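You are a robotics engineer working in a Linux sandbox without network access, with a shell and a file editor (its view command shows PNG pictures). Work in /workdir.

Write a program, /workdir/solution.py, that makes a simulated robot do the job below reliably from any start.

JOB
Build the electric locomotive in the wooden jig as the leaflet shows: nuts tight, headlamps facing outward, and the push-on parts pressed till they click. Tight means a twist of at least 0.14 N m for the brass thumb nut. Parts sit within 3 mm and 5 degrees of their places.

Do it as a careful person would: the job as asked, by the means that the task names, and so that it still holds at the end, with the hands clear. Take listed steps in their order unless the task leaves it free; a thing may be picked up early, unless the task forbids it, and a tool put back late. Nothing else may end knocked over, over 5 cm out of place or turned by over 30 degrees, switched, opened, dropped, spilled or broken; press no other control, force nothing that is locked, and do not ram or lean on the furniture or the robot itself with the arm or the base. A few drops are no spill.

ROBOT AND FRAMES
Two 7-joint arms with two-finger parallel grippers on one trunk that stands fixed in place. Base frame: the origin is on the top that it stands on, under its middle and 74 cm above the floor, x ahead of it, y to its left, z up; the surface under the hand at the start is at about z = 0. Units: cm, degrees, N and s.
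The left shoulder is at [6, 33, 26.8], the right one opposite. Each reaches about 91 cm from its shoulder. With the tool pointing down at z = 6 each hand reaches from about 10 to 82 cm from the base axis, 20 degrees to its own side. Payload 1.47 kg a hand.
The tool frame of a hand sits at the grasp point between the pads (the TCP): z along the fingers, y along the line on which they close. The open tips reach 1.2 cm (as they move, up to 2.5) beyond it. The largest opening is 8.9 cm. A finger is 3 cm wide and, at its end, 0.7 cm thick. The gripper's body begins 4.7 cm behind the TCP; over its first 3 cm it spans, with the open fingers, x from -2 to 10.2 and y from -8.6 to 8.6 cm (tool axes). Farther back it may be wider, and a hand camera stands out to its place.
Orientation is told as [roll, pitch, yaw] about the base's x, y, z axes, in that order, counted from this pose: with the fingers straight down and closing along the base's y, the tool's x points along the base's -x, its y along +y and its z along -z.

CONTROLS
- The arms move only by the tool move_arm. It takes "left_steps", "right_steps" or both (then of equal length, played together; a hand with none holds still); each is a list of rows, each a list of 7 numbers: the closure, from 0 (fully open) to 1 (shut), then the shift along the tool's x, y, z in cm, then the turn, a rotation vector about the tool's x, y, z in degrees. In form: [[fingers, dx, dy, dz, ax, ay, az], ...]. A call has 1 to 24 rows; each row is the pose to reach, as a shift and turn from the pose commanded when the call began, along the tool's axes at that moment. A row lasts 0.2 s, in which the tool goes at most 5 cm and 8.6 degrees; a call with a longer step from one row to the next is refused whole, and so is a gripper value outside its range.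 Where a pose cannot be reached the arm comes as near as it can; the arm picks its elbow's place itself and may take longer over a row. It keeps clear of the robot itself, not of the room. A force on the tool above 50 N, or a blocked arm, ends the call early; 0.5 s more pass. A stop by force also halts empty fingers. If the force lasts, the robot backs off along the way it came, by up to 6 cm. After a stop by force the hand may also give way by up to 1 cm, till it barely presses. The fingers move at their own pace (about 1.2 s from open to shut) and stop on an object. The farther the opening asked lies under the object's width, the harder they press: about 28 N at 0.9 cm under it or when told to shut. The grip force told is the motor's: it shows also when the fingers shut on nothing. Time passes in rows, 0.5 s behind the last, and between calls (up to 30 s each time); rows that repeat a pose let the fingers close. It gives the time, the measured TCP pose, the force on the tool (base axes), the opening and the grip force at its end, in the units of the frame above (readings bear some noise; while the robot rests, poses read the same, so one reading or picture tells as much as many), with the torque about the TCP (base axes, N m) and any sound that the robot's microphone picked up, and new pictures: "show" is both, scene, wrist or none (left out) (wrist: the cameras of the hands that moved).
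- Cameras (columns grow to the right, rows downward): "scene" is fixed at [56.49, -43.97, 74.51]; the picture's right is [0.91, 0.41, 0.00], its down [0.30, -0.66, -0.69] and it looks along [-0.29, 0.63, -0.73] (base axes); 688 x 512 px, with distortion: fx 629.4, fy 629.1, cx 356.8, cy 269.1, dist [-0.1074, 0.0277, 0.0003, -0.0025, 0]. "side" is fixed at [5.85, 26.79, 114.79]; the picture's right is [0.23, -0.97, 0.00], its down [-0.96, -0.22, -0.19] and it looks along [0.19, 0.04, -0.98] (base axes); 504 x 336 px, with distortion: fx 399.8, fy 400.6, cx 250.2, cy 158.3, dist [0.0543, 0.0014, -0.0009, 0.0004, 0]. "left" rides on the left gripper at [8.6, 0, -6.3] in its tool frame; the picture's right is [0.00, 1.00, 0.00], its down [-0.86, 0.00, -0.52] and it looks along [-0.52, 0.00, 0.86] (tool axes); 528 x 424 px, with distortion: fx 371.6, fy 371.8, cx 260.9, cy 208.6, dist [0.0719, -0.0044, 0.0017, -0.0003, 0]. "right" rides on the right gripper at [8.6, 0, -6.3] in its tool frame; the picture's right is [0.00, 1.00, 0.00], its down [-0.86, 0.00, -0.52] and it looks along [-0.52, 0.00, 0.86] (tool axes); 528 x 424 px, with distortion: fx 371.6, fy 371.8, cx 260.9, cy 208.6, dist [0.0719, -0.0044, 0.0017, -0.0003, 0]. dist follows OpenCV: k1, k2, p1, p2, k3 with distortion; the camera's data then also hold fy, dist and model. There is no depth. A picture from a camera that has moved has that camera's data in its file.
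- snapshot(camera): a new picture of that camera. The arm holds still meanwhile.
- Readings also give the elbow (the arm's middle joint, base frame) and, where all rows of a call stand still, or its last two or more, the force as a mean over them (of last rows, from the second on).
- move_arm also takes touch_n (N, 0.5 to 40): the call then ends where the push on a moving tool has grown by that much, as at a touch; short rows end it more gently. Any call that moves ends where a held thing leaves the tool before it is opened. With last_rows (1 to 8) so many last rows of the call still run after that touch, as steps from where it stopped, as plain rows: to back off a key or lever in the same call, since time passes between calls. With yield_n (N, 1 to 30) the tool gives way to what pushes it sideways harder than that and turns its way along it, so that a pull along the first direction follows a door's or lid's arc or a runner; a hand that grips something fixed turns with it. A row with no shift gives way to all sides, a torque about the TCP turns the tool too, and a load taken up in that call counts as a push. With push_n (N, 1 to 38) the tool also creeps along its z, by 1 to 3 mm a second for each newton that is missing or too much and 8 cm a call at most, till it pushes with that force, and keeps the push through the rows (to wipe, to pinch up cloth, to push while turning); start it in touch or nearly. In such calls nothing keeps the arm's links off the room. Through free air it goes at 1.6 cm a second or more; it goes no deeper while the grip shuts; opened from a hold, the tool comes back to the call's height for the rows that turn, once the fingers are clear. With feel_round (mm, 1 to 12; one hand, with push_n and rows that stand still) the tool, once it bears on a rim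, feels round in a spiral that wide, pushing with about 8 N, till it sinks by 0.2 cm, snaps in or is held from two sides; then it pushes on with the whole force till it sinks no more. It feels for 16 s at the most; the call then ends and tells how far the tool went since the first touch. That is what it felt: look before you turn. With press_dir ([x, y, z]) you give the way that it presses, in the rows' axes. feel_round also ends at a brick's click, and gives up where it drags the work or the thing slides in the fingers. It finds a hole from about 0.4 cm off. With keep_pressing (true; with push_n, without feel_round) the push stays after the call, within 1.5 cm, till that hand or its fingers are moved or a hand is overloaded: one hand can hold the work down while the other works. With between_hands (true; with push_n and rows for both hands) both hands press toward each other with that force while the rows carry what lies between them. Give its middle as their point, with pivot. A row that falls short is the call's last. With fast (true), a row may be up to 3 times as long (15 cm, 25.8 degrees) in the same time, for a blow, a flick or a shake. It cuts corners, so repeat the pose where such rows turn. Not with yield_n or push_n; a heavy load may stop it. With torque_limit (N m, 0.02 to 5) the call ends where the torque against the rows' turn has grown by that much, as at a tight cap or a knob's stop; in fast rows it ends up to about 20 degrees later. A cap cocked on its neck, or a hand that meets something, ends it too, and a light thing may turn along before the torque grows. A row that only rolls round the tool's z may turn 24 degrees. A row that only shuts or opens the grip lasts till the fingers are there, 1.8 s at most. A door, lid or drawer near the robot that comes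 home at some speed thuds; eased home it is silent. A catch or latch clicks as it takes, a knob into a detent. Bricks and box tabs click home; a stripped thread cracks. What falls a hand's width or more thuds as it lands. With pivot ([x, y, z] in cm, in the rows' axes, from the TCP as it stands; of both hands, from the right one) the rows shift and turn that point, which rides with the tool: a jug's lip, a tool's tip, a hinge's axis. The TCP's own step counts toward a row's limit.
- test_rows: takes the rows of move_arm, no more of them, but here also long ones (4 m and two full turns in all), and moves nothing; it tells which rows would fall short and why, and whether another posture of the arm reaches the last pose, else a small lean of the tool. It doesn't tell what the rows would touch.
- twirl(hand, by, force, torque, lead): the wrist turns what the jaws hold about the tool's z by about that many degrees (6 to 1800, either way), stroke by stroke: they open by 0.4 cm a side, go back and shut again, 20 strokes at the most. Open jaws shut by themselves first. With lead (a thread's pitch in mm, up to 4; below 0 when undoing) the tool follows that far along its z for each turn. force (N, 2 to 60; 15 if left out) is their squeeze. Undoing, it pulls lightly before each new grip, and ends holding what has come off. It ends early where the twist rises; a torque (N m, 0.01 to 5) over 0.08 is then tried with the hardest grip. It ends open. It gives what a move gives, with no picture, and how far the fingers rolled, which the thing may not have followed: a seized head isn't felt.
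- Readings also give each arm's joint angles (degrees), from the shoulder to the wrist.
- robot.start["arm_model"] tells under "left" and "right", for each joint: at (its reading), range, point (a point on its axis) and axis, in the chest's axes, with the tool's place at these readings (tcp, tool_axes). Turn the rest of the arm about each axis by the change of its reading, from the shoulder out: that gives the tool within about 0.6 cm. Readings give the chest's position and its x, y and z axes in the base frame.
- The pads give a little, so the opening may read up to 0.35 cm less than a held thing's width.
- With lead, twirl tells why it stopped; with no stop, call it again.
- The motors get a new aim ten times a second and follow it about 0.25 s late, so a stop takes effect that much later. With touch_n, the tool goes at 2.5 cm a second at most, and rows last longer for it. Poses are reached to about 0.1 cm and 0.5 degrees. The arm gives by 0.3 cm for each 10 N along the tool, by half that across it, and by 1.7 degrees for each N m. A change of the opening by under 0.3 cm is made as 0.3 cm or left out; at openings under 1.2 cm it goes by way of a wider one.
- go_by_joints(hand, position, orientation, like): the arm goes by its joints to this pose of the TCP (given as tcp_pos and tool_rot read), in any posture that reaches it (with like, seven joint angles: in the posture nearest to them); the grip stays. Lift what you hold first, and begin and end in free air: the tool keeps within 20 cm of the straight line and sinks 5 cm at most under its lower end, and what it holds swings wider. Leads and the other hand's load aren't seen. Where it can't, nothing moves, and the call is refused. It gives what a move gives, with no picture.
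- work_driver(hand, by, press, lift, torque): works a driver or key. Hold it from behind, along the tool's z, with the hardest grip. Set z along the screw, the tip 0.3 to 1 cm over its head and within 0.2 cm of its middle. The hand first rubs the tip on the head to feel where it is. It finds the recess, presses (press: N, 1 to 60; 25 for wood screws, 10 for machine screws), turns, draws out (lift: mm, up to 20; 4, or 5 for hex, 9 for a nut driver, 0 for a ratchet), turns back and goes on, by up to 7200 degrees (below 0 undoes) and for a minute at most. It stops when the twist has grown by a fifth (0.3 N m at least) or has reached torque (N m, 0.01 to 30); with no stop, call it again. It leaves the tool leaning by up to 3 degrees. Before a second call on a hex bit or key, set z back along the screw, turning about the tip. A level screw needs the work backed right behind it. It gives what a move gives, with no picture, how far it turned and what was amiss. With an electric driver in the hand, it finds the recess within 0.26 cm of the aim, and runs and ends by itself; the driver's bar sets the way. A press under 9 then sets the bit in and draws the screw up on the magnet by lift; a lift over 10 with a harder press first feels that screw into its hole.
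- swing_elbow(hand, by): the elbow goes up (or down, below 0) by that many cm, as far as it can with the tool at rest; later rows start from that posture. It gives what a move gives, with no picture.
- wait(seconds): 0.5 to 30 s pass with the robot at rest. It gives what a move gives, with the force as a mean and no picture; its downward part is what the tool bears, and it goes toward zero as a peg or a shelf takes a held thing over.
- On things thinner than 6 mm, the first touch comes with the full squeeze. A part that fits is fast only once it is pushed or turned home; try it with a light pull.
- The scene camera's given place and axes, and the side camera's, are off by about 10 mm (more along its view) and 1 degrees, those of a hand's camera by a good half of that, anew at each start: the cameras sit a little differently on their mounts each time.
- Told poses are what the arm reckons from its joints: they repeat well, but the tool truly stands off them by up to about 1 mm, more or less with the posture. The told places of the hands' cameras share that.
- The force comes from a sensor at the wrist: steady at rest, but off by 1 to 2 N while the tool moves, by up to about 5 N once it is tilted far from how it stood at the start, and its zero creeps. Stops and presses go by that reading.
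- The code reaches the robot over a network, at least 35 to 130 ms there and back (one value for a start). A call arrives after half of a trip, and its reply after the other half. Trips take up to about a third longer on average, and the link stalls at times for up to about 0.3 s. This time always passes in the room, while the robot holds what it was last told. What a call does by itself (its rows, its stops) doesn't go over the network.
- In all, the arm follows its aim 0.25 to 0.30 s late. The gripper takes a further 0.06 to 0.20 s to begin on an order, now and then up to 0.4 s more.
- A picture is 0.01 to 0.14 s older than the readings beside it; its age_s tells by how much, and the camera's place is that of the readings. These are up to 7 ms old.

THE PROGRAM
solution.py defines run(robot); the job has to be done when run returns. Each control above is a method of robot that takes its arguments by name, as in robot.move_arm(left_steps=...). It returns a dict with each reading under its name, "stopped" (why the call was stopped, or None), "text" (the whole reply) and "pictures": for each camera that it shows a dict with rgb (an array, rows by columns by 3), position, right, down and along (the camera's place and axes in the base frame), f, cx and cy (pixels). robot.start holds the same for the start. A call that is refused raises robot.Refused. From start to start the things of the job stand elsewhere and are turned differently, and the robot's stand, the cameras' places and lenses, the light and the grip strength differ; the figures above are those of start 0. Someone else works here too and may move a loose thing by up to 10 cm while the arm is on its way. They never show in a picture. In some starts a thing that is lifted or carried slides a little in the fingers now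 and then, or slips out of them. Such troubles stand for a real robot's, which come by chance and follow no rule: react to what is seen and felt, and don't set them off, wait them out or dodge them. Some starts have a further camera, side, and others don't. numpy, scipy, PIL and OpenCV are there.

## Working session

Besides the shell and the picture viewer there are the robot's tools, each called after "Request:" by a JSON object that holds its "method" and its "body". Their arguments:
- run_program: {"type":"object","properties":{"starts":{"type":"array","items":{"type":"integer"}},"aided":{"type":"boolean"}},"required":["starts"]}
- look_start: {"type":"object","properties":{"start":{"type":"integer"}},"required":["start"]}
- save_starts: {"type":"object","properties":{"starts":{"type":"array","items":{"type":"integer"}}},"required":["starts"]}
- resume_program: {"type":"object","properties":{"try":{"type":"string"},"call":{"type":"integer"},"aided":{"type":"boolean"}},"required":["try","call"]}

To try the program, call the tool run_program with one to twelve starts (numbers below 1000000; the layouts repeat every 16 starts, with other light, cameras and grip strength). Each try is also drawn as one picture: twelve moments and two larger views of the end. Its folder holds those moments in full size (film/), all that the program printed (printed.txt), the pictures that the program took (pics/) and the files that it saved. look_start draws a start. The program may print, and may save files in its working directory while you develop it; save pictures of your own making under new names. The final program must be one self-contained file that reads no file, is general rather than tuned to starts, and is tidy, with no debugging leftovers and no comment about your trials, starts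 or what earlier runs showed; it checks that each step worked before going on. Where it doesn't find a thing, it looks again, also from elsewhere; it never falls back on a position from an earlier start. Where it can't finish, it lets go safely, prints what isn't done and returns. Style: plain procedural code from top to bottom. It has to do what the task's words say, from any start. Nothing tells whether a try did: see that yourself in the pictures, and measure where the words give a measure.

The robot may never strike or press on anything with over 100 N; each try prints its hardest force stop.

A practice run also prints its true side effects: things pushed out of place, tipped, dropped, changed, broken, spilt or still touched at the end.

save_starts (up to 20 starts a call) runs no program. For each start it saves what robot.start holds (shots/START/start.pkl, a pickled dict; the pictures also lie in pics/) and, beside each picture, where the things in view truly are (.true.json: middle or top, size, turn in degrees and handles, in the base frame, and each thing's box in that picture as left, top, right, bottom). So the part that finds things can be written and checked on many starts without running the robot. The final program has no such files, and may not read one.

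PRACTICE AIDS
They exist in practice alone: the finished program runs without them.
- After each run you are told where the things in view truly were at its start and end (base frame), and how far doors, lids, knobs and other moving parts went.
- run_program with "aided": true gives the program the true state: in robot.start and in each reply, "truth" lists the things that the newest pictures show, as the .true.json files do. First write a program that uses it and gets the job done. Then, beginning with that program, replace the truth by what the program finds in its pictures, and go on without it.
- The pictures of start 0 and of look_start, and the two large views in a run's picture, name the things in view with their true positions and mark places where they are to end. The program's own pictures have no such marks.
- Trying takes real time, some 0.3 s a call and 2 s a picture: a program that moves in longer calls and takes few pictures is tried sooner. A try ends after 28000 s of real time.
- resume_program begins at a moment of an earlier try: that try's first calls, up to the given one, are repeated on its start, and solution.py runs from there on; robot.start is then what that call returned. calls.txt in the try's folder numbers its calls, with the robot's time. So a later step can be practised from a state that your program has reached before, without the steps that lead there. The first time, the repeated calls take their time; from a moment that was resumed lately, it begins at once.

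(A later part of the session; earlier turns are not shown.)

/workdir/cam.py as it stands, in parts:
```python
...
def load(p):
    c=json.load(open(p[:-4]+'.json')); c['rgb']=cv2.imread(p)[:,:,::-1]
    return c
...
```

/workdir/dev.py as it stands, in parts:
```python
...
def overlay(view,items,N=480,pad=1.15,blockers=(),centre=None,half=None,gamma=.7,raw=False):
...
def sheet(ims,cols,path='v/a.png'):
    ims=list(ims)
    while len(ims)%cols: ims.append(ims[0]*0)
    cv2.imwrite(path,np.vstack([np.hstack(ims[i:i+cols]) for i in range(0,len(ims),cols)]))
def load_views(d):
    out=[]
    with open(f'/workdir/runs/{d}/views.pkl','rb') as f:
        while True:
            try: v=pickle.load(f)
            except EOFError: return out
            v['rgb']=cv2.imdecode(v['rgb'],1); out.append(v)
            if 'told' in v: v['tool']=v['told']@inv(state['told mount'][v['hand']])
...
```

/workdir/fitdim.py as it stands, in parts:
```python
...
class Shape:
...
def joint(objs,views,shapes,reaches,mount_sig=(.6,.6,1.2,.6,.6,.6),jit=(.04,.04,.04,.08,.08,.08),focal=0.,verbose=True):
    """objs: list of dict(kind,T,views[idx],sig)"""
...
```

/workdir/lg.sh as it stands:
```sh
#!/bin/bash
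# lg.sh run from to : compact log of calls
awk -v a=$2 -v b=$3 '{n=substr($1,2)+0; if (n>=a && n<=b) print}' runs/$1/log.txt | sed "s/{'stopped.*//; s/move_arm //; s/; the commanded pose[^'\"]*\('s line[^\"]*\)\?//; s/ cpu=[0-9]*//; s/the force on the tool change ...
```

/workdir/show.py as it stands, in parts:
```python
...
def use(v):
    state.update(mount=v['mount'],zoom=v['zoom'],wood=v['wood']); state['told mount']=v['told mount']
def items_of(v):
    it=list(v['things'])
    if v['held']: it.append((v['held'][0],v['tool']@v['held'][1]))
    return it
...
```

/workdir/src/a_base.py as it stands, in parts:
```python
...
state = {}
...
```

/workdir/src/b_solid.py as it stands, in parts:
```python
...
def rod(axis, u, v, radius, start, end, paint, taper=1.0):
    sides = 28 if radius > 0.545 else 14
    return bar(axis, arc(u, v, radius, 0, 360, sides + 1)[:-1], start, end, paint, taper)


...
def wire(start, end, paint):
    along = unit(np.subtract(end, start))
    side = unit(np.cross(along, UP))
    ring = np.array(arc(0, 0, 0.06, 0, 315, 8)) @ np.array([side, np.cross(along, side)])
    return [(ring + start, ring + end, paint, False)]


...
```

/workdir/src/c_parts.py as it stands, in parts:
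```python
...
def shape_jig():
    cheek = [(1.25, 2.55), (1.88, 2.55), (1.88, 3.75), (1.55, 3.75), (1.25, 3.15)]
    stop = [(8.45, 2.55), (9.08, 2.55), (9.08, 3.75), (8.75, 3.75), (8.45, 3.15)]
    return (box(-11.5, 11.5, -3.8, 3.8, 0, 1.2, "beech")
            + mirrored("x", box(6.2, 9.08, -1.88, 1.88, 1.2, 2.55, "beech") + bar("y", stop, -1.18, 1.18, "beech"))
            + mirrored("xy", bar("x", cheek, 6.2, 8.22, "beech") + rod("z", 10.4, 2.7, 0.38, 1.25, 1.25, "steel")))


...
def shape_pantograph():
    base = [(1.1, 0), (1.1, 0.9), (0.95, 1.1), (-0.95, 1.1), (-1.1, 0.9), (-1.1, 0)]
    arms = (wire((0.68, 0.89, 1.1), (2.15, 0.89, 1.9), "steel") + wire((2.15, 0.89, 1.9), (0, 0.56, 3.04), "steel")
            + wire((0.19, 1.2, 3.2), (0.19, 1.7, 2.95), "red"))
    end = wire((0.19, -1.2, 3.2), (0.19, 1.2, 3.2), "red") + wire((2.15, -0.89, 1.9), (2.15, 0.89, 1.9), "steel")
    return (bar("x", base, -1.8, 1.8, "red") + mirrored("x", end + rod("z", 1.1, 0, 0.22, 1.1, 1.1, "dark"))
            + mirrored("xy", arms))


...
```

View /workdir/runs/018_start12/film.png

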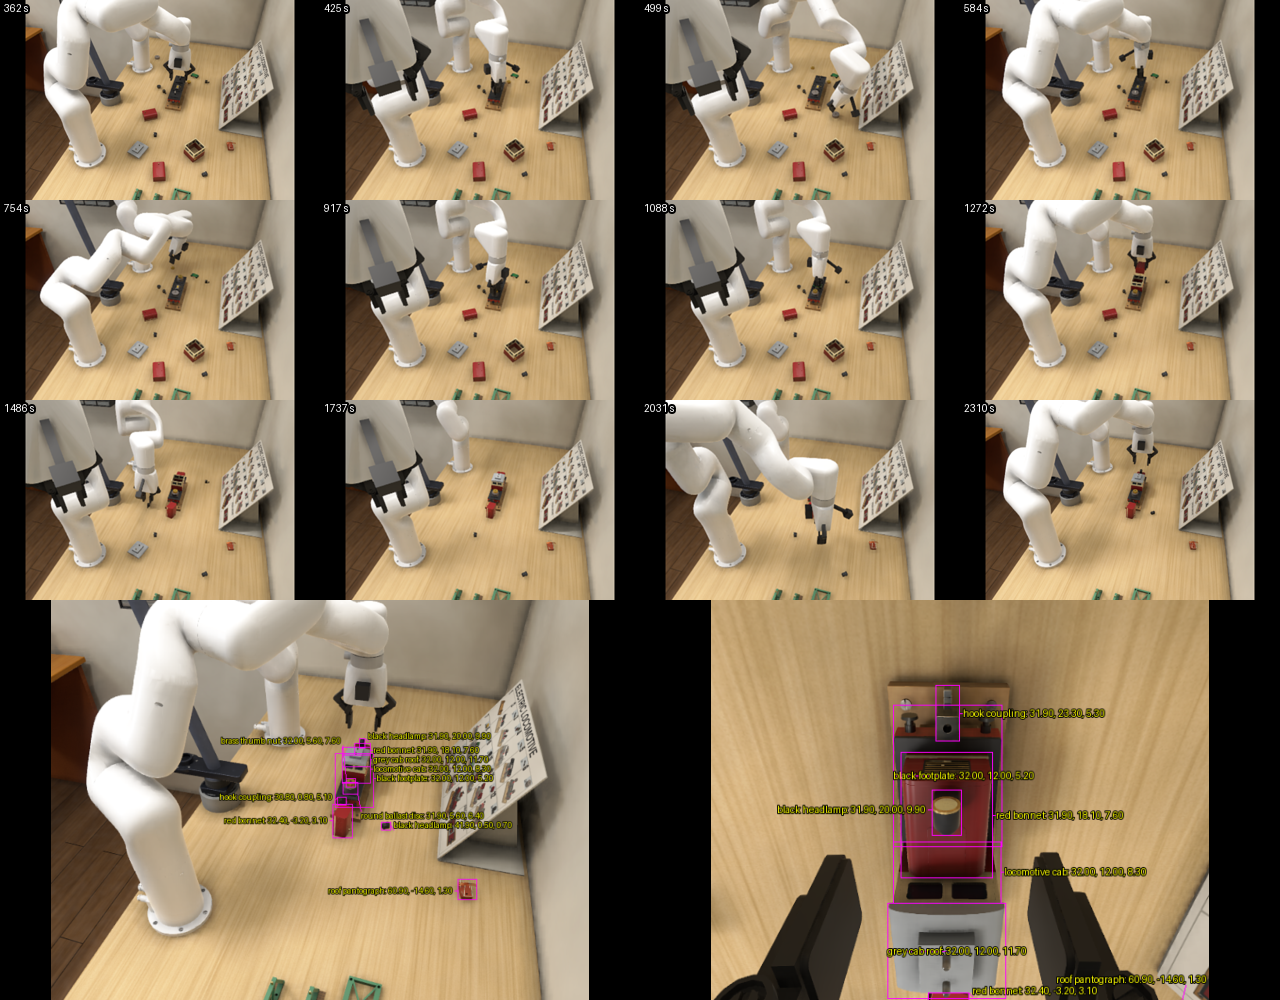

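```bash
cd /workdir && tail -1 runs/018_start12/log.txt | cut -c1-80; cat show.py; python - <<'E'
import pickle
vs=[]
with open('runs/018_start12/views.pkl','rb') as f:
    while True:
        try: v=pickle.load(f); v.pop('rgb'); vs.append(v)
        except EOFError: break
print(len(vs), vs[0]['number'])
print(vs[-1]['truth'][0])
last={}
for v in vs:
    for t in v['truth'] or []:
        if abs(t['centre'][0]-32)<1.5 and t['centre'][2]>3:
            k=t['name']+str(round(t['centre'][1]/6))
            if last.get(k)!=t['centre']: print(v['number'],v['call'],t['name'],t['centre'],t['yaw'],t['size']) if t['centre'][2]<12 and abs(t['centre'][2]-last.get(k,[0,0,0])[2])<.7 and abs(t['centre'][2]-last.get(k,[0,0,0])[2])>.01  else None
            last[k]=t['centre']
print(last)
E
```

```text
[1319 t=2310 cpu=94] SEATED lamp 0.86 [ 0.01  0.   -0.01 -0.13 -1.    0.61]
exec(open('dev.py').read())
def use(v):
    state.update(mount=v['mount'],zoom=v['zoom'],wood=v['wood']); state['told mount']=v['told mount']
def items_of(v):
    it=list(v['things'])
    if v['held']: it.append((v['held'][0],v['tool']@v['held'][1]))
    return it
if __name__=='__main__':
    V=load_views(sys.argv[1]); V={v['number']:v for v in V}; ims=[]; half=int(os.environ.get('HALF',212)); N=int(os.environ.get('N',480))
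    for a in sys.argv[2:]:
        raw=a.endswith('r'); v=V[int(a.rstrip('r'))]; use(v)
        c=(264,212) if half>=212 else project(v,apply(v['tool'],[(0,0,float(os.environ.get('Z',2.5)))]))[0]
        it=[(k,T) for k,T in items_of(v) if inside(v,project(v,apply(T,MODELS[k]['edge']))).any()]
        im=overlay(v,it,N=N,centre=c,half=half,raw=raw); cv2.putText(im,a,(5,20),0,.6,(255,255,0),2); ims.append(im)
    sheet(ims,min(len(ims),int(os.environ.get('COLS',3))))
200 48
{'name': 'cast chassis block', 'centre': [32.0, 12.0, 5.4], 'size': [16.8, 2.4, 5.5], 'yaw': 90.0, 'tilt': 0, 'foot_top_z': [2.6, 8.1]}
69 341 round ballast disc [31.9, 18.6, 8.8] 158.0 [3.4, 3.4, 1.4]
79 384 brass thumb nut [32.0, 18.4, 7.9] -166.0 [2.2, 2.2, 1.1]
80 387 brass thumb nut [32.0, 18.4, 7.7] 1.0 [2.2, 2.2, 1.1]
81 390 brass thumb nut [32.0, 18.4, 7.6] -57.0 [2.2, 2.2, 1.1]
100 473 brass thumb nut [32.0, 5.6, 7.9] 169.0 [2.2, 2.2, 1.1]
101 476 brass thumb nut [32.0, 5.6, 7.7] -8.0 [2.2, 2.2, 1.1]
102 479 brass thumb nut [32.0, 5.6, 7.6] 158.0 [2.2, 2.2, 1.1]
111 533 green decoder board [32.0, 12.1, 6.6] -91.0 [2.6, 4.1, 1.7]
118 570 small loudspeaker [31.9, 12.0, 7.4] 3.0 [2.2, 2.2, 1.4]
126 608 locomotive cab [31.9, 12.0, 8.3] 90.0 [5.9, 5.6, 5.2]
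127 626 locomotive cab [31.9, 11.5, 8.6] 90.0 [5.9, 5.6, 5.2]
134 664 red bonnet [31.9, 18.0, 7.7] 90.0 [6.2, 4.4, 3.9]
135 682 red bonnet [31.9, 18.1, 7.6] 90.0 [6.2, 4.4, 3.9]
154 803 hook coupling [31.6, 0.7, 6.9] -89.0 [2.4, 1.2, 1.5]
163 874 hook coupling [31.9, 23.3, 5.3] 90.0 [2.4, 1.2, 1.5]
170 907 grey cab roof [31.9, 12.1, 11.8] -90.0 [6.6, 5.8, 2.7]
171 923 grey cab roof [32.0, 12.1, 11.7] -90.0 [6.6, 5.8, 2.7]
246 1314 hook coupling [30.8, 0.8, 5.1] -90.0 [2.4, 1.2, 1.5]
{'cast chassis block2': [32.0, 12.0, 5.4], 'red driving wheelset1': [32.0, 8.4, 3.7], 'twin-worm motor2': [31.9, 12.0, 4.8], 'black footplate2': [32.0, 12.0, 5.2], 'red driving wheelset3': [31.9, 15.6, 3.7], 'round ballast disc1': [31.9, 5.6, 6.4], 'round ballast disc3': [32.0, 18.4, 6.4], 'brass thumb nut4': [31.3, 21.4, 13.4], 'brass thumb nut3': [32.0, 18.4, 7.6], 'brass thumb nut0': [32.0, 2.9, 13.5], 'brass thumb nut1': [32.0, 5.6, 7.6], 'green decoder board2': [32.0, 12.0, 6.6], 'small loudspeaker2': [32.0, 12.0, 7.4], 'locomotive cab2': [32.0, 12.0, 8.3], 'red bonnet3': [31.9, 18.1, 7.6], 'red bonnet1': [31.8, 5.1, 11.6], 'red bonnet0': [32.5, -3.0, 3.1], 'red bonnet-1': [32.4, -3.2, 3.1], 'hook coupling0': [30.8, 0.8, 5.1], 'hook coupling4': [31.9, 23.3, 5.3], 'grey cab roof2': [32.0, 12.0, 11.7]}
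```

```bash
cd /workdir && python - <<'E'
import pickle
vs=[]
with open('runs/018_start12/views.pkl','rb') as f:
    while True:
        try: v=pickle.load(f); v.pop('rgb'); vs.append(v)
        except EOFError: break
last={}
for v in vs:
    for t in v['truth'] or []:
        if abs(t['centre'][0]-32)<.5 and t['centre'][2]>3:
            k=t['name']+str(round(t['centre'][1]/6))
            last[k]=(t['centre'],t['size'],t['foot_top_z'],t['tilt'])
for k in last: print(k,last[k])
for v in vs:
    if v['number'] in (108,109,110,111,116,117,118,125,126,169,170,171,246,247): print(v['number'],v['call'],[(t['name'][-7:],t['centre'][2],t['foot_top_z']) for t in v['truth'] if any(k in t['name'] for k in('board','speaker','cab','lamp')) and t['centre'][2]>5])
E
grep "  view" runs/018_start12/log.txt | awk '{print $1,$5}' | tr -d '[' | tr '\n' ';' | cut -c1-1800; W=300 ./lg.sh 018_start12 700 712
```

```text
cast chassis block2 ([32.0, 12.0, 5.4], [16.8, 2.4, 5.5], [2.6, 8.1], 0)
red driving wheelset1 ([32.0, 8.4, 3.7], [2.9, 3.9, 2.9], [2.0, 5.4], 11)
twin-worm motor2 ([31.9, 12.0, 4.8], [9.0, 1.7, 2.0], [3.8, 5.8], 0)
black footplate2 ([32.0, 12.0, 5.2], [22.6, 5.8, 2.2], [4.1, 6.3], 0)
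red driving wheelset3 ([31.9, 15.6, 3.7], [2.9, 3.9, 2.9], [2.0, 5.4], 11)
round ballast disc1 ([31.9, 5.6, 6.4], [3.4, 3.4, 1.4], [5.7, 7.1], 0)
round ballast disc3 ([32.0, 18.4, 6.4], [3.4, 3.4, 1.4], [5.7, 7.1], 0)
brass thumb nut3 ([32.0, 18.4, 7.6], [2.2, 2.2, 1.1], [7.1, 8.2], 0)
brass thumb nut0 ([32.0, 2.9, 13.5], [2.2, 2.2, 1.1], [12.9, 14.0], 0)
brass thumb nut1 ([32.0, 5.6, 7.6], [2.2, 2.2, 1.1], [7.1, 8.2], 0)
green decoder board2 ([32.0, 12.0, 6.6], [2.6, 4.1, 1.7], [5.7, 7.4], 0)
small loudspeaker2 ([32.0, 12.0, 7.4], [2.2, 2.2, 1.4], [6.7, 8.1], 0)
locomotive cab2 ([32.0, 12.0, 8.3], [5.9, 5.6, 5.2], [5.7, 10.9], 0)
red bonnet3 ([31.9, 18.1, 7.6], [6.2, 4.4, 3.9], [5.7, 9.6], 0)
red bonnet1 ([31.8, 5.1, 11.6], [6.2, 4.4, 3.9], [9.6, 13.7], 1)
hook coupling0 ([31.6, 0.7, 6.9], [2.4, 1.2, 1.5], [6.0, 7.7], 6)
red bonnet-1 ([32.4, -3.2, 3.1], [6.2, 4.4, 3.9], [0.0, 6.2], 90)
hook coupling4 ([31.9, 23.3, 5.3], [2.4, 1.2, 1.5], [4.6, 6.1], 0)
grey cab roof2 ([32.0, 12.0, 11.7], [6.6, 5.8, 2.7], [10.3, 13.1], 0)
108 505 [('r board', 8.0, [7.2, 8.9])]
109 509 [('r board', 7.2, [6.3, 8.1])]
110 518 [('r board', 7.2, [6.3, 8.0])]
111 533 [('r board', 6.6, [5.7, 7.4])]
116 557 [('r board', 6.6, [5.7, 7.4]), ('speaker', 8.8, [8.1, 9.5])]
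117 561 [('r board', 6.6, [5.7, 7.4]), ('speaker', 8.1, [7.4, 8.8])]
118 570 [('r board', 6.6, [5.7, 7.4]), ('speaker', 7.4, [6.7, 8.2])]
125 599 [('ive cab', 8.9, [6.2, 11.5]), ('r board', 6.6, [5.7, 7.4]), ('speaker', 7.4, [6.7, 8.1])]
126 608 [('ive cab', 8.3, [5.7, 11.0]), ('r board', 6.6, [5.7, 7.4]), ('speaker', 7.4, [6.7, 8.1])]
169 898 [('ive cab', 8.3, [5.7, 10.9]), ('r board', 6.6, [5.7, 7.4]), ('speaker', 7.4, [6.7, 8.1]), ('ab roof', 12.1, [10.7, 13.5])]
170 907 [('ive cab', 8.3, [5.7, 10.9]), ('r board', 6.6, [5.7, 7.4]), ('speaker', 7.4, [6.7, 8.1]), ('ab roof', 11.8, [10.4, 13.2])]
171 923 [('ive cab', 8.3, [5.7, 10.9]), ('r board', 6.6, [5.7, 7.4]), ('speaker', 7.4, [6.7, 8.1]), ('ab roof', 11.7, [10.3, 13.1])]
246 1314 [('ive cab', 8.3, [5.7, 10.9]), ('r board', 6.6, [5.7, 7.4]), ('speaker', 7.4, [6.7, 8.1]), ('ab roof', 11.7, [10.3, 13.1])]
247 1319 [('ive cab', 8.3, [5.7, 10.9]), ('r board', 6.6, [5.7, 7.4]), ('speaker', 7.4, [6.7, 8.1]), ('ab roof', 11.7, [10.3, 13.1])]
238 48;243 49;246 50;250 51;257 52;262 53;265 54;270 55;274 56;278 57;283 58;288 59;295 60;301 61;304 62;311 63;321 64;326 65;329 66;333 67;337 68;341 69;346 70;351 71;356 72;361 73;364 74;369 75;373 76;377 77;381 78;384 79;387 80;390 81;395 82;399 83;404 84;407 85;416 86;419 87;422 88;426 89;431 90;434 91;438 92;445 93;450 94;453 95;458 96;462 97;466 98;470 99;473 100;476 101;479 102;484 103;488 104;493 105;496 106;501 107;505 108;509 109;518 110;533 111;540 112;545 113;548 114;553 115;557 116;561 117;570 118;575 119;579 120;584 121;587 122;591 123;595 124;599 125;608 126;626 127;631 128;636 129;639 130;644 131;648 132;654 133;664 134;682 135;689 136;694 137;697 138;701 139;705 140;711 141;721 142;739 143;747 144;752 145;755 146;761 147;772 148;777 149;780 150;785 151;789 152;793 153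;803 154;821 155;827 156;832 157;835 158;839 159;843 160;847 161;856 162;874 163;878 164;883 165;886 166;890 167;894 168;898 169;907 170;923 171;929 172;934 173;937 174;945 175;948 176;951 177;955 178;960 179;963 180;971 181;974 182;977 183;981 184;986 185;989 186;997 187;1000 188;1005 189;1009 190;1014 191;1017 192;1025 193;1028 194;1031 195;1035 196;1040 197;1043 198;1051 199;1054 200;1059 201;1063 202;1068 203;1071 204;1079 205;1082 206;1087 207;1091 208;1096 209;1099 210;1107 211;1110 212;1115 213;1119 214;1124 215;1127 216;1135 217;1138 218;1143 219;1151 220;1156 221;1159 222;1165 223;1172 224;1177 225;1180 226;1184 227;1188 228;1192 229;1201 230;1219 231;1225 232;1230 233;1233 234;1237 235;1247 236;1252 237;1255 238;1267 239;1284 240;1289 241;1292 242;1298 243;1302 244;1306 245;1314 246;1319 247;
[701 t=1365]   view 139 left F [-0.9, 0.0, -0.3]
[701 t=1365] grip bonnet 0.72 [ 0.02  0.   -0.   -0.   -0.52  0.1 ]
[701 t=1365] assembly 0.4 [ 0.   -0.2   0.22 -0.01 -0.01  0.11] [32.14 12.22  0.18]
[701 t=1365] host footplate 0.58 [ 0.   -0.05 -0.    0.   -0.    0.11]
[702 t=1367]   > l (2, [1.0, -0.29, -2.7, 0.0, -0.17, 0.42, 0.04])  tcp [32.13, 5.78, 19.26] [0.4, 0.5, -89.7] F [-0.8, 0.0, -0.2] M [-0.01, -0.11, 0.0] w 4.4 26.3   
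[703 t=1369]   > l (9, [1.0, -0.03, -0.03, 4.21, 0.0, -0.0, 0.0]) {'touch_n': 3.0} tcp [32.17, 5.74, 15.03] [0.4, 0.6, -89.7] F [-0.7, -0.1, 0.0] M [0.0, -0.11, 0.01] w 4.4 26.6   
[705 t=1370]   view 140 left F [-1.0, -0.1, -0.1]
[705 t=1370] grip bonnet 0.71 [ 0.   -0.   -0.    0.   -0.07 -0.02]
[705 t=1370] assembly 0.36 [-0.   -0.   -0.01  0.06 -0.02 -0.03] [32.14 12.23  0.17]
[705 t=1370] host footplate 0.48 [ 0.01 -0.   -0.    0.   -0.    0.05]
[706 t=1372]   > l (2, [1.0, 0.04, -0.03, 0.32, 0.0, 0.0, 0.0]) {'touch_n': 3.0} tcp [32.16, 5.83, 14.7] [0.3, 0.6, -89.7] F [-0.7, 0.0, -0.1] M [-0.02, -0.1, 0.0] w 4.4 25.8   
[707 t=1373]   > l (16, [1.0, -0.09, -0.05, 4.66, 0.0, -0.0, 0.0]) {'touch_n': 3.0} tcp [32.15, 5.79, 14.17] [0.3, 0.6, -89.7] F [-0.8, 0.1, 0.9] M [0.02, -0.09, 0.0] w 4.4 26.9  ["stopped in row 4: TOUCH"] 
[708 t=1374]   > l (21, [1.0, 0.13, -0.02, 2.07, 0.0, 0.0, 0.0]) {'touch_n': 3.0} tcp [32.15, 5.78, 14.17] [0.3, 0.6, -89.7] F [-1.0, -0.1, 0.9] M [0.06, -0.11, 0.01] w 4.4 26.2  ["stopped in row 3: TOUCH"] 
[709 t=1375]   > l (18, [1.0, 0.13, -0.02, 2.62, 0.0, 0.0, 0.0]) {'touch_n': 2.5} tcp [32.16, 5.75, 14.17] [0.3, 0.6, -89.7] F [-1.0, 0.1, 0.8] M [0.02, -0.13, 0.0] w 4.4 25.8  ["stopped in row 3: TOUCH"] 
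[709 t=1375] touch bonnet [ 0.33  0.06  4.94  0.19  0.09 -0.  ]
[711 t=1376]   view 141 left F [-1.0, 0.1, 0.7]
[712 t=1378]   > l (6, [1.0, 0.0, 0.0, 0.0, 0.0, 0.0, 0.0]) {'push_n': 4, 'yield_n': 1} tcp [32.18, 5.7, 14.15] [0.3, 0.6, -89.6] F [-1.5, -0.2, 3.6] M [0.11, -0.05, 0.02] w 4.4 26.7   
[712 t=1378] pushed bonnet [0.38 0.08 4.91 0.19 0.09 0.1 ]
```

```bash
cd /workdir && W=200 ./lg.sh 018_start12 929 938;  W=200 ./lg.sh 018_start12 955 964 | grep -v "  view"; HALF=130 python show.py 018_start12 172 173 174r 178 179 180r
```

```text
[929 t=1746]   view 172 right F [-0.6, 0.2, -0.7]
[929 t=1746] relocate pantograph 0.51 [-0.34 -0.16 -0.01  0.    0.01 -0.53]
[930 t=1748]   > r (2, [0.6, 0.0, 0.0, 0.0, 0.0, 0.0, 0.0])  tcp [60.44, -15.49, 10.29] [0.0, 0.0, 101.8] F [-0.5, 0.1, -0.6] M [-0.01, -0.1, 0.05] w 3.64 0.2   
[931 t=1749]   > go_by_joints r   tcp [60.13, -15.38, 6.68] [0.0, 0.0, 101.3] F [-0.7, 0.0, -0.4] M [0.01, -0.13, 0.05] w 3.64 0.0   
[932 t=1752]   > r (14, [0.6, 0.03, 0.06, 4.02, 0.0, 0.0, -0.0]) {'touch_n': 3.0} tcp [60.02, -15.47, 2.58] [0.0, 0.0, 101.3] F [-0.7, 0.3, -0.5] M [-0.03, -0.13, 0.05] w 3.64 0.1   
[934 t=1753]   view 173 right F [-0.6, 0.3, -0.7]
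[934 t=1753] two views 0.52 [ 0.1  -0.   -0.15 -0.01  0.01  0.04] -0.18
[935 t=1755]   > r (2, [1.0, 0.0, 0.0, 0.0, 0.0, 0.0, 0.0])  tcp [60.03, -15.46, 2.63] [-0.1, 0.0, 101.3] F [-0.5, 0.2, -0.4] M [-0.03, -0.12, 0.05] w 3.16 27.4   
[937 t=1756]   view 174 right F [-0.5, 0.4, -0.5]
[937 t=1756] TROUBLE the pantograph is not in the hand as it should be
[938 t=1757]   > r (2, [0.69, 0.0, 0.0, 0.0, 0.0, 0.0, 0.0])  tcp [60.03, -15.46, 2.63] [-0.1, 0.0, 101.3] F [-0.7, 0.3, -0.4] M [-0.04, -0.13, 0.05] w 3.16 16.5   
[955 t=1782] relocate pantograph 0.53 [-0.5   0.09 -0.01 -0.   -0.   -0.02]
[956 t=1784]   > r (2, [0.6, 0.0, 0.0, 0.0, 0.0, 0.0, 0.0])  tcp [61.05, -16.03, 10.26] [-0.1, -4.8, 101.5] F [-0.2, 0.4, -0.6] M [-0.05, -0.06, 0.05] w 3.61 0.2   
[957 t=1785]   > go_by_joints r   tcp [60.31, -15.74, 6.82] [0.0, -10.0, 101.5] F [-0.4, 0.4, -0.7] M [-0.04, -0.08, 0.05] w 3.61 0.1   
[958 t=1788]   > r (14, [0.6, 0.74, -0.04, 3.97, 0.0, 0.0, 0.0]) {'touch_n': 3.0} tcp [60.39, -15.75, 2.74] [0.0, -10.0, 101.5] F [-0.6, 0.5, -0.9] M [-0.04, -0.11, 0.05] w 3.61 0.1   
[960 t=1789] two views 0.5 [ 0.14  0.01 -0.21 -0.   -0.01 -0.44] -0.23
[961 t=1791]   > r (2, [1.0, 0.0, 0.0, 0.0, 0.0, 0.0, 0.0])  tcp [60.41, -15.75, 2.78] [-0.1, -10.0, 101.5] F [-0.6, 0.5, -0.6] M [-0.04, -0.1, 0.05] w 3.16 26.7   
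[963 t=1792] TROUBLE the pantograph is not in the hand as it should be
[964 t=1793]   > r (2, [0.69, 0.0, 0.0, 0.0, 0.0, 0.0, 0.0])  tcp [60.41, -15.75, 2.78] [-0.1, -10.0, 101.5] F [-0.6, 0.5, -0.8] M [-0.04, -0.12, 0.05] w 3.16 16.3   
```

View /workdir/v/a.png

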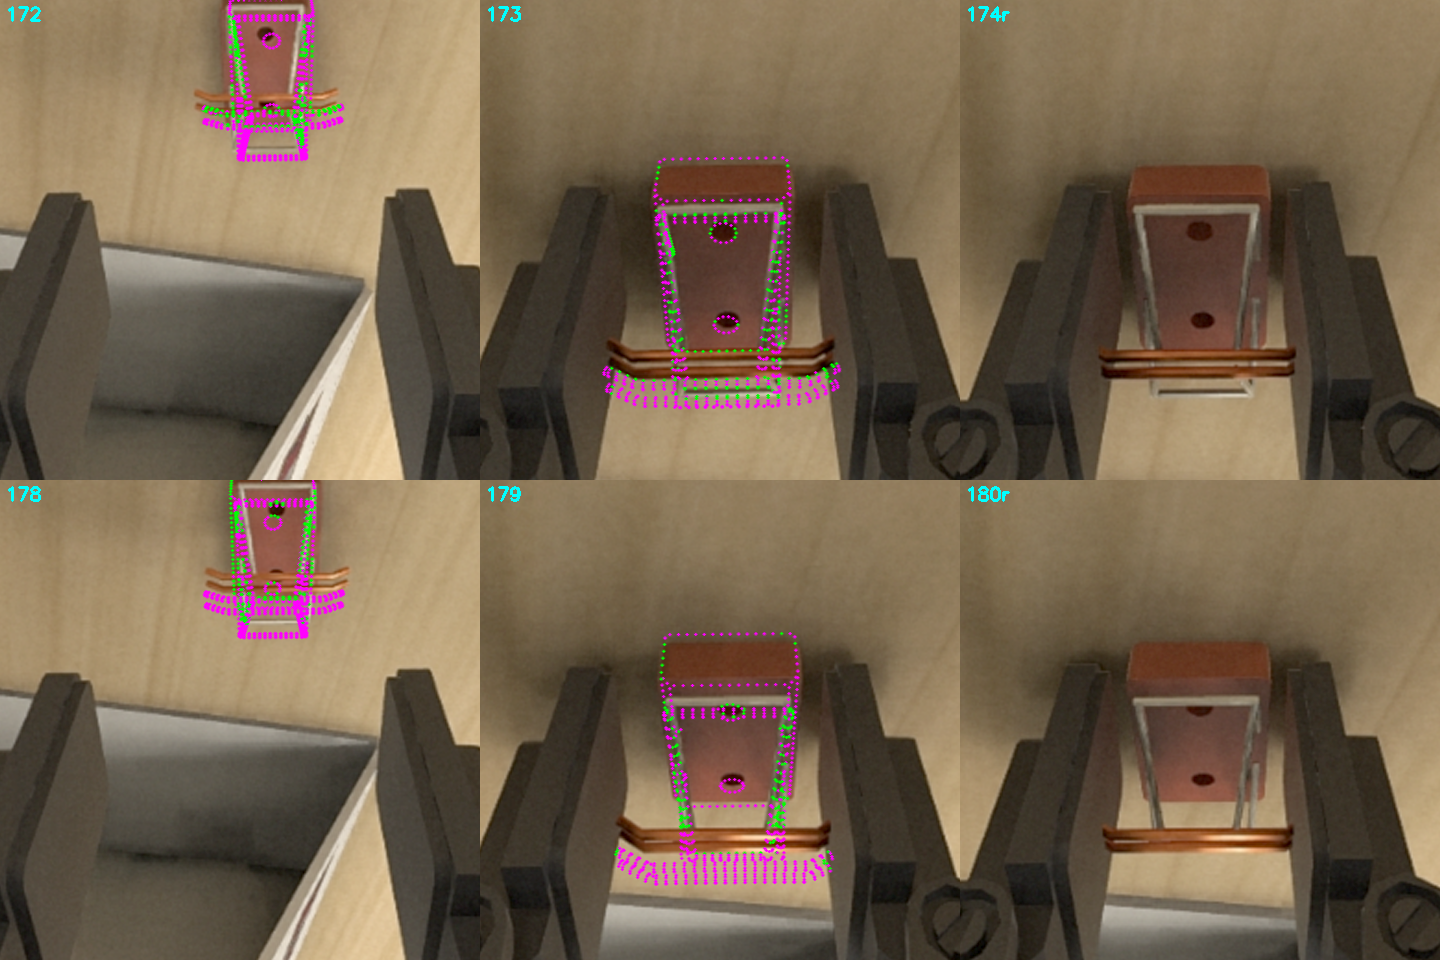

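```bash
cd /workdir && cat fitdim.py; cat t.py; cat dev.py | head -60; python - <<'E'
import pickle
with open('runs/018_start12/views.pkl','rb') as f:
    seen={}
    while True:
        try: v=pickle.load(f)
        except EOFError: break
        for t in v['truth'] or []:
            if 'panto' in t['name'] and v['number'] in (172,174,180,186): print(t)
            seen[t['name']]=t['size']
print(seen)
E
```

```text
from dev import *
import scipy.sparse as sp
SRC=open('src/c_parts.py').read()
class Shape:
    def __init__(s,kind,fixed=()):
        s.kind=kind; s.node=[n for n in ast.parse(SRC).body if isinstance(n,ast.FunctionDef) and n.name=='shape_'+kind][0]
        s.consts=[c for c in ast.walk(s.node) if isinstance(c,ast.Constant) and isinstance(c.value,float) and c.value>0.01]
        s.keys=sorted({c.value for c in s.consts}); s.idx=[s.keys.index(c.value) for c in s.consts]
        s.val=np.array(s.keys); s.sig=np.array([1e-4 if k in fixed or fixed=='all' else .25 for k in s.keys]); s.rebuild()
    def solids(s,val):
        for c,i in zip(s.consts,s.idx): c.value=float(val[i])
        g=dict(globals()); exec(compile(ast.Module([s.node],[]),'x','exec'),g); return g['shape_'+s.kind]()
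    def rebuild(s):
        so=s.solids(s.val); m=MODELS[s.kind]=build_model(so); C=np.vstack([np.vstack(x[:2]) for x in so]); off=np.cumsum([0]+[2*len(x[0]) for x in so])
        D=np.stack([(np.vstack([np.vstack(x[:2]) for x in s.solids(s.val+1e-4*e)])-C)/1e-4 for e in np.eye(len(s.val))],-1)
        J=np.zeros((len(m['edge']),3,len(s.val)))
        for i,(p,a,o) in enumerate(zip(m['edge'],m['along'],m['owner'])):
            d=C[off[o]:off[o+1]]-p; t=d@a; r=norm(d-t[:,None]*a,axis=1)
            A=np.argmin(r+(t>0)*9); B=np.argmin(r+(t<=0)*9); f=-t[A]/(t[B]-t[A]); J[i]=D[off[o]+A]*(1-f)+D[off[o]+B]*f
        s.J=J
def joint(objs,views,shapes,reaches,mount_sig=(.6,.6,1.2,.6,.6,.6),jit=(.04,.04,.04,.08,.08,.08),focal=0.,verbose=True):
    """objs: list of dict(kind,T,views[idx],sig)"""
    hands=sorted({v['hand'] for v in views}); n=0; col={}
    def alloc(k,c):
        nonlocal n; col[k]=slice(n,n+c); n+=c
    for h in hands: alloc(h,6); alloc('f'+h,1)
    for i in range(len(objs)): alloc(('o',i),6)
    for i in range(len(views)): alloc(('v',i),6)
    for k,s in shapes.items(): alloc(('s',k),len(s.val))
    sig=np.zeros(n); away=np.zeros(n)
    for h in hands: sig[col[h]]=mount_sig; sig[col['f'+h]]=focal+1e-6; away[col[h]]=gap(state['told mount'][h],state['mount'][h])*(mount_sig[0]>.1)
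    for i,o in enumerate(objs): sig[col['o',i]]=o.get('sig',(2,2,.003,.01,.01,10))
    for i,v in enumerate(views): sig[col['v',i]]=jit; v.setdefault('tool0',v['tool'].copy()); away[col['v',i]]=gap(v['tool0'],v['tool'])
    for k,s in shapes.items(): sig[col['s',k]]=s.sig; away[col['s',k]]=s.val-np.array(s.keys)
    for reach in reaches:
        R=[];O=[];W=[]
        for oi,o in enumerate(objs):
            m=MODELS[o['kind']];T=o['T']
            for vi in o['views']:
                v=views[vi]; T=finger_poses(v)[o['side']] if 'side' in o else T; i=visible_edges(v,m,T,o.get('blockers',()),500)
                if len(i)<6: continue
                P=apply(T,m['edge'][i]); off,st,ac=edge_offsets(v,P,m['along'][i]@T[:3,:3].T,reach)
                A=np.zeros((len(i),n),np.float32); c=-pixel_rates(v,P,ac,camera(v)); A[:,col[v['hand']]]=c; A[:,col['v',vi]]=0 if 'side' in o else -pixel_rates(v,P,ac,v['tool'])
                A[:,col['f'+v['hand']]]=((project(v,P)-v['centre'])*ac).sum(1)[:,None]
                F=np.eye(4); F[:3,3]=T[:3,3]; A[:,col['o',oi]]=pixel_rates(v,P,ac,F)
                if o['kind'] in shapes: A[:,col['s',o['kind']]]=np.einsum('ia,iak->ik',pixel_rates(v,P,ac,T)[:,:3],shapes[o['kind']].J[i])
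                R.append(sp.csr_matrix(A));O.append(off);W.append(trust(st)*m['length'][i]/m['length'][i].mean())
        R=sp.vstack(R).astype(float);O=np.concatenate(O);W=np.concatenate(W); K=np.diag(1/sig**2); step=np.zeros(n)
        for sc in (reach,reach/2,reach/3,reach/4):
            w=W/(1+((O-R@step)/max(sc,.5))**2)**2; H=(R.T@R.multiply(w[:,None])).toarray()+K; step=np.linalg.solve(H,R.T@(w*O)-K@away)
        away+=step
        for h in hands: d=step[col[h]]; state['mount'][h]=state['mount'][h]@pose(d[:3],d[3:]); state['zoom'][h]+=step[col['f'+h]][0]
        for i,o in enumerate(objs): d=step[col['o',i]]; F=np.eye(4);F[:3,3]=o['T'][:3,3]; o['T']=F@pose(d[:3],d[3:])@inv(F)@o['T']
        for i,v in enumerate(views): d=step[col['v',i]]; v['tool']=v['tool']@pose(d[:3],d[3:])
        for k,s in shapes.items(): s.val=s.val+step[col['s',k]]; s.rebuild()
    e=np.sqrt(np.diag(inv(H)))
    if verbose:
        print('match',round(np.mean(W*np.exp(-((O-R@step)/.9)**2)),3),'jitter',np.std([away[col['v',i]] for i in range(len(views))],0).round(3))
        for h in hands: print(h,gap(state['told mount'][h],state['mount'][h]).round(2),e[col[h]].round(2),round(state['zoom'][h],4))
        for k,s in shapes.items(): print(k,' '.join(f'{a}>{b:.2f}'+('?' if c>.04 else '') for a,b,c,g in zip(s.keys,s.val,e[col['s',k]],s.sig) if g>1e-3))
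np.set_printoptions(suppress=True,linewidth=200)
from fitdim import *
exec(open('show.py').read().split("if __name__")[0].split('\n',1)[1])
V={v['number']:v for v in load_views('015_start12')}; use(V[40]); state['mount']=dict(state['mount'])
get=lambda v,k:[T for kk,T in items_of(v) if kk==k][0]
T=get(V[41],'footplate').copy(); T[2,3]=-.05
vs=[V[40],V[41],V[42]]
objs=[dict(kind='footplate',T=T,views=[0,1],sig=(1,1,.02,.1,.1,3)),dict(kind='footplate',T=T.copy(),views=[2],sig=(1,1,.02,.1,.1,3))]
sh={'footplate':Shape('footplate',(2.9,))}
joint(objs,vs,sh,(5,4,3,2,1.5,1.5),mount_sig=(.02,)*6,jit=(.01,)*6)
print(objs[0]['T'][:3,3])
sheet([overlay(vs[0],[('footplate',objs[0]['T'])],N=700,centre=(264,212),half=212),overlay(vs[1],[('footplate',objs[0]['T'])],N=700,centre=(264,212),half=212)],2)
import pickle, ast, re, time, sys, glob, json, os
os.system("rm -f /workdir/v/a.png")
for f in sorted(glob.glob('/workdir/src/[a-y]_*.py')): exec(compile(open(f).read(),f,'exec'))
np.set_printoptions(suppress=True,linewidth=200,precision=2)
def read_pose(r,h):
    state['reading']=r; return hand_pose(h)
def setup(s):
    r=pickle.load(open(f'/workdir/shots/{s}/start.pkl','rb'))
    state['told mount']={h:inv(read_pose(r,h))@told_pose(r['pictures'][h]) for h in HANDS}
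    state.update(mount=dict(state['told mount']),zoom={h:1. for h in HANDS},arms=r['arm_model'],chest=np.array(r['chest position']),things=[],held=dict.fromkeys(HANDS)); return r
def load_log(p):
    return [dict(make_view(h,r['pictures'][h],r[h+'_opening']),name=n) for h,n,r in pickle.load(open(p,'rb'))]
def overlay(view,items,N=480,pad=1.15,blockers=(),centre=None,half=None,gamma=.7,raw=False):
    pts=np.vstack([project(view,apply(T,np.vstack(MODELS[k]['corners']))) for k,T in items]) if centre is None else None
    c=(pts.min(0)+pts.max(0))/2 if centre is None else np.array(centre); w=(pts.max(0)-pts.min(0)).max()/2*pad+3 if half is None else half
    k=N/2/w; M=np.array([[k,0,N/2-k*c[0]],[0,k,N/2-k*c[1]]])
    im=cv2.warpAffine(view['rgb'][:,:,::-1],M,(N,N),flags=cv2.INTER_CUBIC); im=(255*(im/255.)**gamma).astype(np.uint8)
    if raw: return im
    for kind,T in items:
        m=MODELS[kind]; i=visible_edges(view,m,T,[b for b in list(items)+list(blockers) if b[1] is not T],5000)
        if len(i)==0: continue
        P=apply(T,m['edge'][i]); A=m['along'][i]@T[:3,:3].T
        o,s,_=edge_offsets(view,P,A,1.5); g=trust(s)*np.exp(-(o/.9)**2)
        for p,q in zip(project(view,P)@M[:,:2].T+M[:,2],g):
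            cv2.circle(im,(int(p[0]*8),int(p[1]*8)),8,(0,255,0) if q>.4 else (255,0,255),-1,cv2.LINE_AA,3)
    return im
def sheet(ims,cols,path='v/a.png'):
    ims=list(ims)
    while len(ims)%cols: ims.append(ims[0]*0)
    cv2.imwrite(path,np.vstack([np.hstack(ims[i:i+cols]) for i in range(0,len(ims),cols)]))
def load_views(d):
    out=[]
    with open(f'/workdir/runs/{d}/views.pkl','rb') as f:
        while True:
            try: v=pickle.load(f)
            except EOFError: return out
            v['rgb']=cv2.imdecode(v['rgb'],1); out.append(v)
            if 'told' in v: v['tool']=v['told']@inv(state['told mount'][v['hand']])
NAMES={'chassis':'chassis','wheelset':'wheelset','motor':'motor','footplate':'footplate','disc':'disc','roof':'roof','cab':'cab','bonnet':'bonnet','coupling':'coupling','nut':'nut','board':'board','speaker':'speaker','pantograph':'pantograph','lamp':'lamp','jig':'jig'}
def truth_things(s):
    out={}
    for f in glob.glob(f'/workdir/shots/{s}/pics/*.true.json'):
        for t in json.load(open(f))['things']:
            k=[k for k in NAMES if k in t['name']]
            if not k: continue
            k='pantograph' if 'pantograph' in k else k[0]
            T=flat(*t['centre'][:2],0,t['yaw'])
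            if k=='coupling': T=T@flat(-.6,0)
            out[k,round(t['centre'][0]),round(t['centre'][1])]=dict(kind=k,pose=T)
    return list(out.values())
def survey(s):
    setup(s); V=load_views(f'010_start{s}') if s<8 else load_views(f'011_start{s}')[:-5]
    state['wood']={h:learn_wood([v for v in V if v['hand']==h]) for h in HANDS}
    return V
def calibrated(s):
    V=survey(s); D=pickle.load(open('/workdir/db.pkl','rb'))[s]; state.update(mount=D['mount'],zoom=D['zoom'])
    for v,T in zip(V,D['tools']): v['tool']=T
    return V,D['things']
{'name': 'roof pantograph', 'centre': [59.9, -15.3, 1.3], 'size': [4.5, 3.2, 2.6], 'yaw': -78.0, 'tilt': 0, 'foot_top_z': [0.0, 2.7]}
{'name': 'roof pantograph', 'centre': [60.0, -15.2, 1.3], 'size': [4.5, 3.2, 2.6], 'yaw': -79.0, 'tilt': 0, 'foot_top_z': [0.0, 2.7]}
{'name': 'roof pantograph', 'centre': [60.3, -15.2, 1.3], 'size': [4.5, 3.2, 2.6], 'yaw': -79.0, 'tilt': 0, 'foot_top_z': [0.0, 2.7]}
{'name': 'roof pantograph', 'centre': [60.5, -15.0, 1.3], 'size': [4.5, 3.2, 2.6], 'yaw': -75.0, 'tilt': 0, 'foot_top_z': [0.0, 2.7]}
{'cast chassis block': [16.8, 2.4, 5.5], 'red driving wheelset': [2.9, 3.9, 2.9], 'twin-worm motor': [9.0, 1.7, 2.0], 'black footplate': [22.6, 5.8, 2.2], 'round ballast disc': [3.4, 3.4, 1.4], 'locomotive cab': [5.9, 5.6, 5.2], 'red bonnet': [6.2, 4.4, 3.9], 'hook coupling': [2.4, 1.2, 1.5], 'brass thumb nut': [2.2, 2.2, 1.1], 'green decoder board': [2.6, 4.1, 1.7], 'small loudspeaker': [2.2, 2.2, 1.4], 'grey cab roof': [6.6, 5.8, 2.7], 'roof pantograph': [4.5, 3.2, 2.6]}
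```

```bash
cd /workdir && python - <<'E'
exec(open('dev.py').read())
import pickle
def lv(d):
    vs=[]
    with open(f'runs/{d}/views.pkl','rb') as f:
        while True:
            try: v=pickle.load(f); v.pop('rgb'); vs.append(v)
            except EOFError: return vs
for d in ('015_start12','016_start12','018_start12'):
  vs=lv(d)
  for i,v in enumerate(vs):
    if v['held'] and not vs[i-1]['held']: pick=vs[i-1]
    if v['held'] and (i+1==len(vs) or not vs[i+1]['held']) and abs(v['tcp'][0,3]-32)<1:
        k=v['held'][0]; T=v['tcp']@v['held'][1]
        t=[t for t in v['truth'] or [] if k in t['name'] and abs(t['centre'][1]-T[1,3])<1.5 and t['centre'][2]>2]
        print(d[:3],k,v['hand'],'dz told',round(v['tcp'][2,3]-pick['tcp'][2,3],2),'model z',round(T[2,3],2),'truth',t and t[0]['foot_top_z'],'pick',pick['tcp'][:3,3], 'xy',T[:2,3],t and t[0]['centre'][:2])
E
grep feel_round runs/01[5-8]*/log.txt | sed 's/.*log.txt:\(\[[0-9]*\).*q \[[^]]*\]/\1/; s/{.*//' | cut -c1-330
```

```text
015 motor left dz told 5.36 model z 5.4 truth [5.4, 7.4] pick [42.9  49.57  3.59] xy [32.16 11.83] [32.1, 11.9]
015 footplate right dz told 4.09 model z 4.22 truth [4.1, 6.4] pick [40.22 -5.17  2.58] xy [31.94 12.  ] [32.0, 12.0]
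016 disc left dz told 5.76 model z 5.83 truth [5.7, 7.2] pick [24.96 59.94  3.02] xy [32.03  5.51] [31.9, 5.6]
016 disc right dz told 5.69 model z 5.55 truth [5.7, 7.1] pick [43.4  -0.69  3.  ] xy [31.83 18.55] [32.0, 18.5]
016 nut right dz told 6.97 model z 6.9 truth [7.1, 8.2] pick [36.06 25.09  2.8 ] xy [31.94 18.64] [32.0, 18.4]
018 disc left dz told 5.61 model z 5.65 truth [5.7, 7.1] pick [25.01 59.8   3.07] xy [31.95  5.59] [31.9, 5.7]
018 disc right dz told 5.67 model z 5.54 truth [5.7, 7.1] pick [43.44 -0.61  2.95] xy [31.95 18.46] [32.0, 18.5]
018 nut right dz told 7.29 model z 7.28 truth [7.1, 8.2] pick [36.06 25.06  2.78] xy [31.91 18.33] [32.0, 18.4]
018 nut left dz told 6.99 model z 7.03 truth [7.1, 8.2] pick [25.13 60.07  2.82] xy [32.17  5.54] [32.0, 5.6]
018 board left dz told 6.32 model z 6.35 truth [6.3, 8.0] pick [38.59 32.19  2.82] xy [31.96 12.09] [31.9, 12.1]
018 speaker right dz told 6.7 model z 6.73 truth [6.7, 8.2] pick [21.1  15.91  2.99] xy [31.93 12.08] [31.9, 12.0]
018 cab right dz told 5.68 model z 5.64 truth [5.7, 11.0] pick [ 45.77 -22.29   5.17] xy [31.87 12.24] [31.9, 12.0]
018 bonnet right dz told 5.71 model z 5.65 truth [5.7, 9.7] pick [ 34.45 -34.04   3.32] xy [31.88 18.04] [31.9, 18.0]
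018 bonnet left dz told 9.69 model z 9.72 truth [9.6, 13.7] pick [22.74 -6.9   3.29] xy [31.98  4.96] [31.8, 5.1]
018 coupling left dz told 6.05 model z 6.05 truth [6.0, 7.7] pick [19.97 -0.62  2.81] xy [31.72  1.25] [31.6, 0.7]
018 coupling left dz told 4.58 model z 4.62 truth [4.6, 6.1] pick [46.85 27.66  2.87] xy [32.04 22.82] [31.9, 23.4]
018 roof left dz told 10.36 model z 10.43 truth [10.4, 13.2] pick [ 23.75 -26.32   4.01] xy [32.   12.14] [31.9, 12.1]
018 lamp left dz told 8.08 model z 8.05 truth [] pick [ 28.44 -16.71   2.74] xy [32.03  3.99] []
018 lamp right dz told 8.88 model z 8.79 truth [] pick [ 51.24 -30.34   2.71] xy [31.89 20.11] []
[224 ['the right tool went since the first touch: [0.11, -0.07, -2.69]', 'stopped in row 8 (right hand): it sank and bears again, or is held from two sides; the commanded pose is now the measured one'] 
[341 ['the right tool went since the first touch: [-0.23, -0.03, -2.4]', 'stopped in row 8 (right hand): it sank and bears again, or is held from two sides; the commanded pose is now the measured one'] 
[280 ['the left tool went since the first touch: [-0.17, 0.24, -0.06]'] 
[343 ['the right tool went since the first touch: [0.07, -0.21, -2.4]', 'stopped in row 8 (right hand): it sank and bears again, or is held from two sides; the commanded pose is now the measured one'] 
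[563 ['the right tool went since the first touch: [-0.14, -0.17, -0.6]', 'stopped in row 8 (right hand): it sank and bears again, or is held from two sides; the commanded pose is now the measured one'] 
[656 ['the right tool went since the first touch: [0.07, -0.05, -0.48]', 'stopped in row 8 (right hand): it sank and bears again, or is held from two sides; the commanded pose is now the measured one'] 
[713 ['the left tool went since the first touch: [-0.13, -0.57, -1.14]', 'stopped in row 8 (left hand): it sank and bears again, or is held from two sides; the commanded pose is now the measured one'] 
[795 ['the left tool went since the first touch: [-0.12, -0.1, -0.17]'] 
[1308 ['the right tool went since the first touch: [-0.03, -0.36, -0.57]', 'stopped in row 8 (right hand): it sank and bears again, or is held from two sides; the commanded pose is now the measured one'] 
```

```bash
cd /workdir && python - <<'E'
s=open('src/c_parts.py').read()
s=s.replace('''wire((0.68, 0.89, 1.1), (2.15, 0.89, 1.9), "steel") + wire((2.15, 0.89, 1.9), (0, 0.56, 3.04), "steel")
            + wire((0.19, 1.2, 3.2), (0.19, 1.7, 2.95), "red"))
    end = wire((0.19, -1.2, 3.2), (0.19, 1.2, 3.2), "red") + wire((2.15, -0.89, 1.9), (2.15, 0.89, 1.9), "steel")''','''wire((0.68, 0.88, 1.05), (2.18, 0.89, 1.75), "steel") + wire((2.18, 0.89, 1.75), (0, 0.56, 2.5), "steel")
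            + wire((0.19, 1.2, 2.6), (0.19, 1.56, 2.4), "red"))
    end = wire((0.19, -1.2, 2.6), (0.19, 1.2, 2.6), "red") + wire((2.18, -0.89, 1.75), (2.18, 0.89, 1.75), "steel")''')
s=s.replace('base = [(1.1, 0), (1.1, 0.9), (0.95, 1.1), (-0.95, 1.1), (-1.1, 0.9), (-1.1, 0)]','base = [(1.11, 0), (1.11, 0.7), (0.95, 0.85), (-0.95, 0.85), (-1.11, 0.7), (-1.11, 0)]').replace('rod("z", 1.1, 0, 0.22, 1.1, 1.1, "dark")','rod("z", 1.1, 0, 0.22, 0.85, 0.85, "dark")').replace('(0.68, 0.88, 1.05)','(0.68, 0.88, 0.85)').replace('1.75)','1.65)')
s=s.replace('2.55), (1.88, 2.55)','2.6), (1.88, 2.6)').replace('2.55), (9.08, 2.55)','2.6), (9.08, 2.6)').replace('1.2, 2.55, "beech"','1.2, 2.6, "beech"')
open('src/c_parts.py','w').write(s)
E
cat > t.py <<'E'
from fitdim import *
exec(open('show.py').read().split("if __name__")[0].split('\n',1)[1])
V={v['number']:v for v in load_views('018_start12') if 171<v['number']<200}; use(V[173]); state['mount']=dict(state['mount'])
get=lambda v,k:[T for kk,T in items_of(v) if kk==k][0]
groups=[(173,[172,173]),(179,[175,176,177,178,179]),(185,[181,182,183,184,185]),(192,[187,188,189,190,191,192])]
vs=[];objs=[]
for g,ns in groups:
    T=get(V[g],'pantograph').copy(); T[2,3]=0
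    objs.append(dict(kind='pantograph',T=T,views=list(range(len(vs),len(vs)+len(ns))),sig=(1,1,.02,.1,.1,3))); vs+=[V[n] for n in ns]
joint(objs,vs,{},(7,5,4,3),mount_sig=(.02,)*6,jit=(.02,)*6)
sh={'pantograph':Shape('pantograph',(2.6,))}
joint(objs,vs,sh,(6,5,4,3,2,1.5,1.5),mount_sig=(.02,)*6,jit=(.02,)*6)
sheet([overlay(vs[i],[('pantograph',o['T'])],N=400) for o in objs[:2] for i in o['views']]+[overlay(V[187],[('pantograph',objs[3]['T'])],N=400)],4)
E
python t.py
```

```text
match 0.508 jitter [0.02 0.02 0.01 0.   0.01 0.  ]
right [ 0.38  0.09 -0.82  0.01  0.34  0.53] [0.01 0.01 0.01 0.02 0.02 0.02] 0.9989
match 0.582 jitter [0.01 0.01 0.01 0.   0.   0.  ]
right [ 0.38  0.12 -0.83  0.03  0.33  0.52] [0.01 0.01 0.02 0.02 0.02 0.02] 0.9989
pantograph 0.19>0.20 0.22>0.21 0.56>0.59 0.68>0.70 0.7>0.68 0.85>0.88 0.88>0.94 0.89>0.90 0.95>0.91 1.1>1.09 1.11>1.10 1.2>1.31 1.56>1.59 1.65>1.56 1.8>1.88 2.18>2.17 2.4>2.43 2.5>2.52
```

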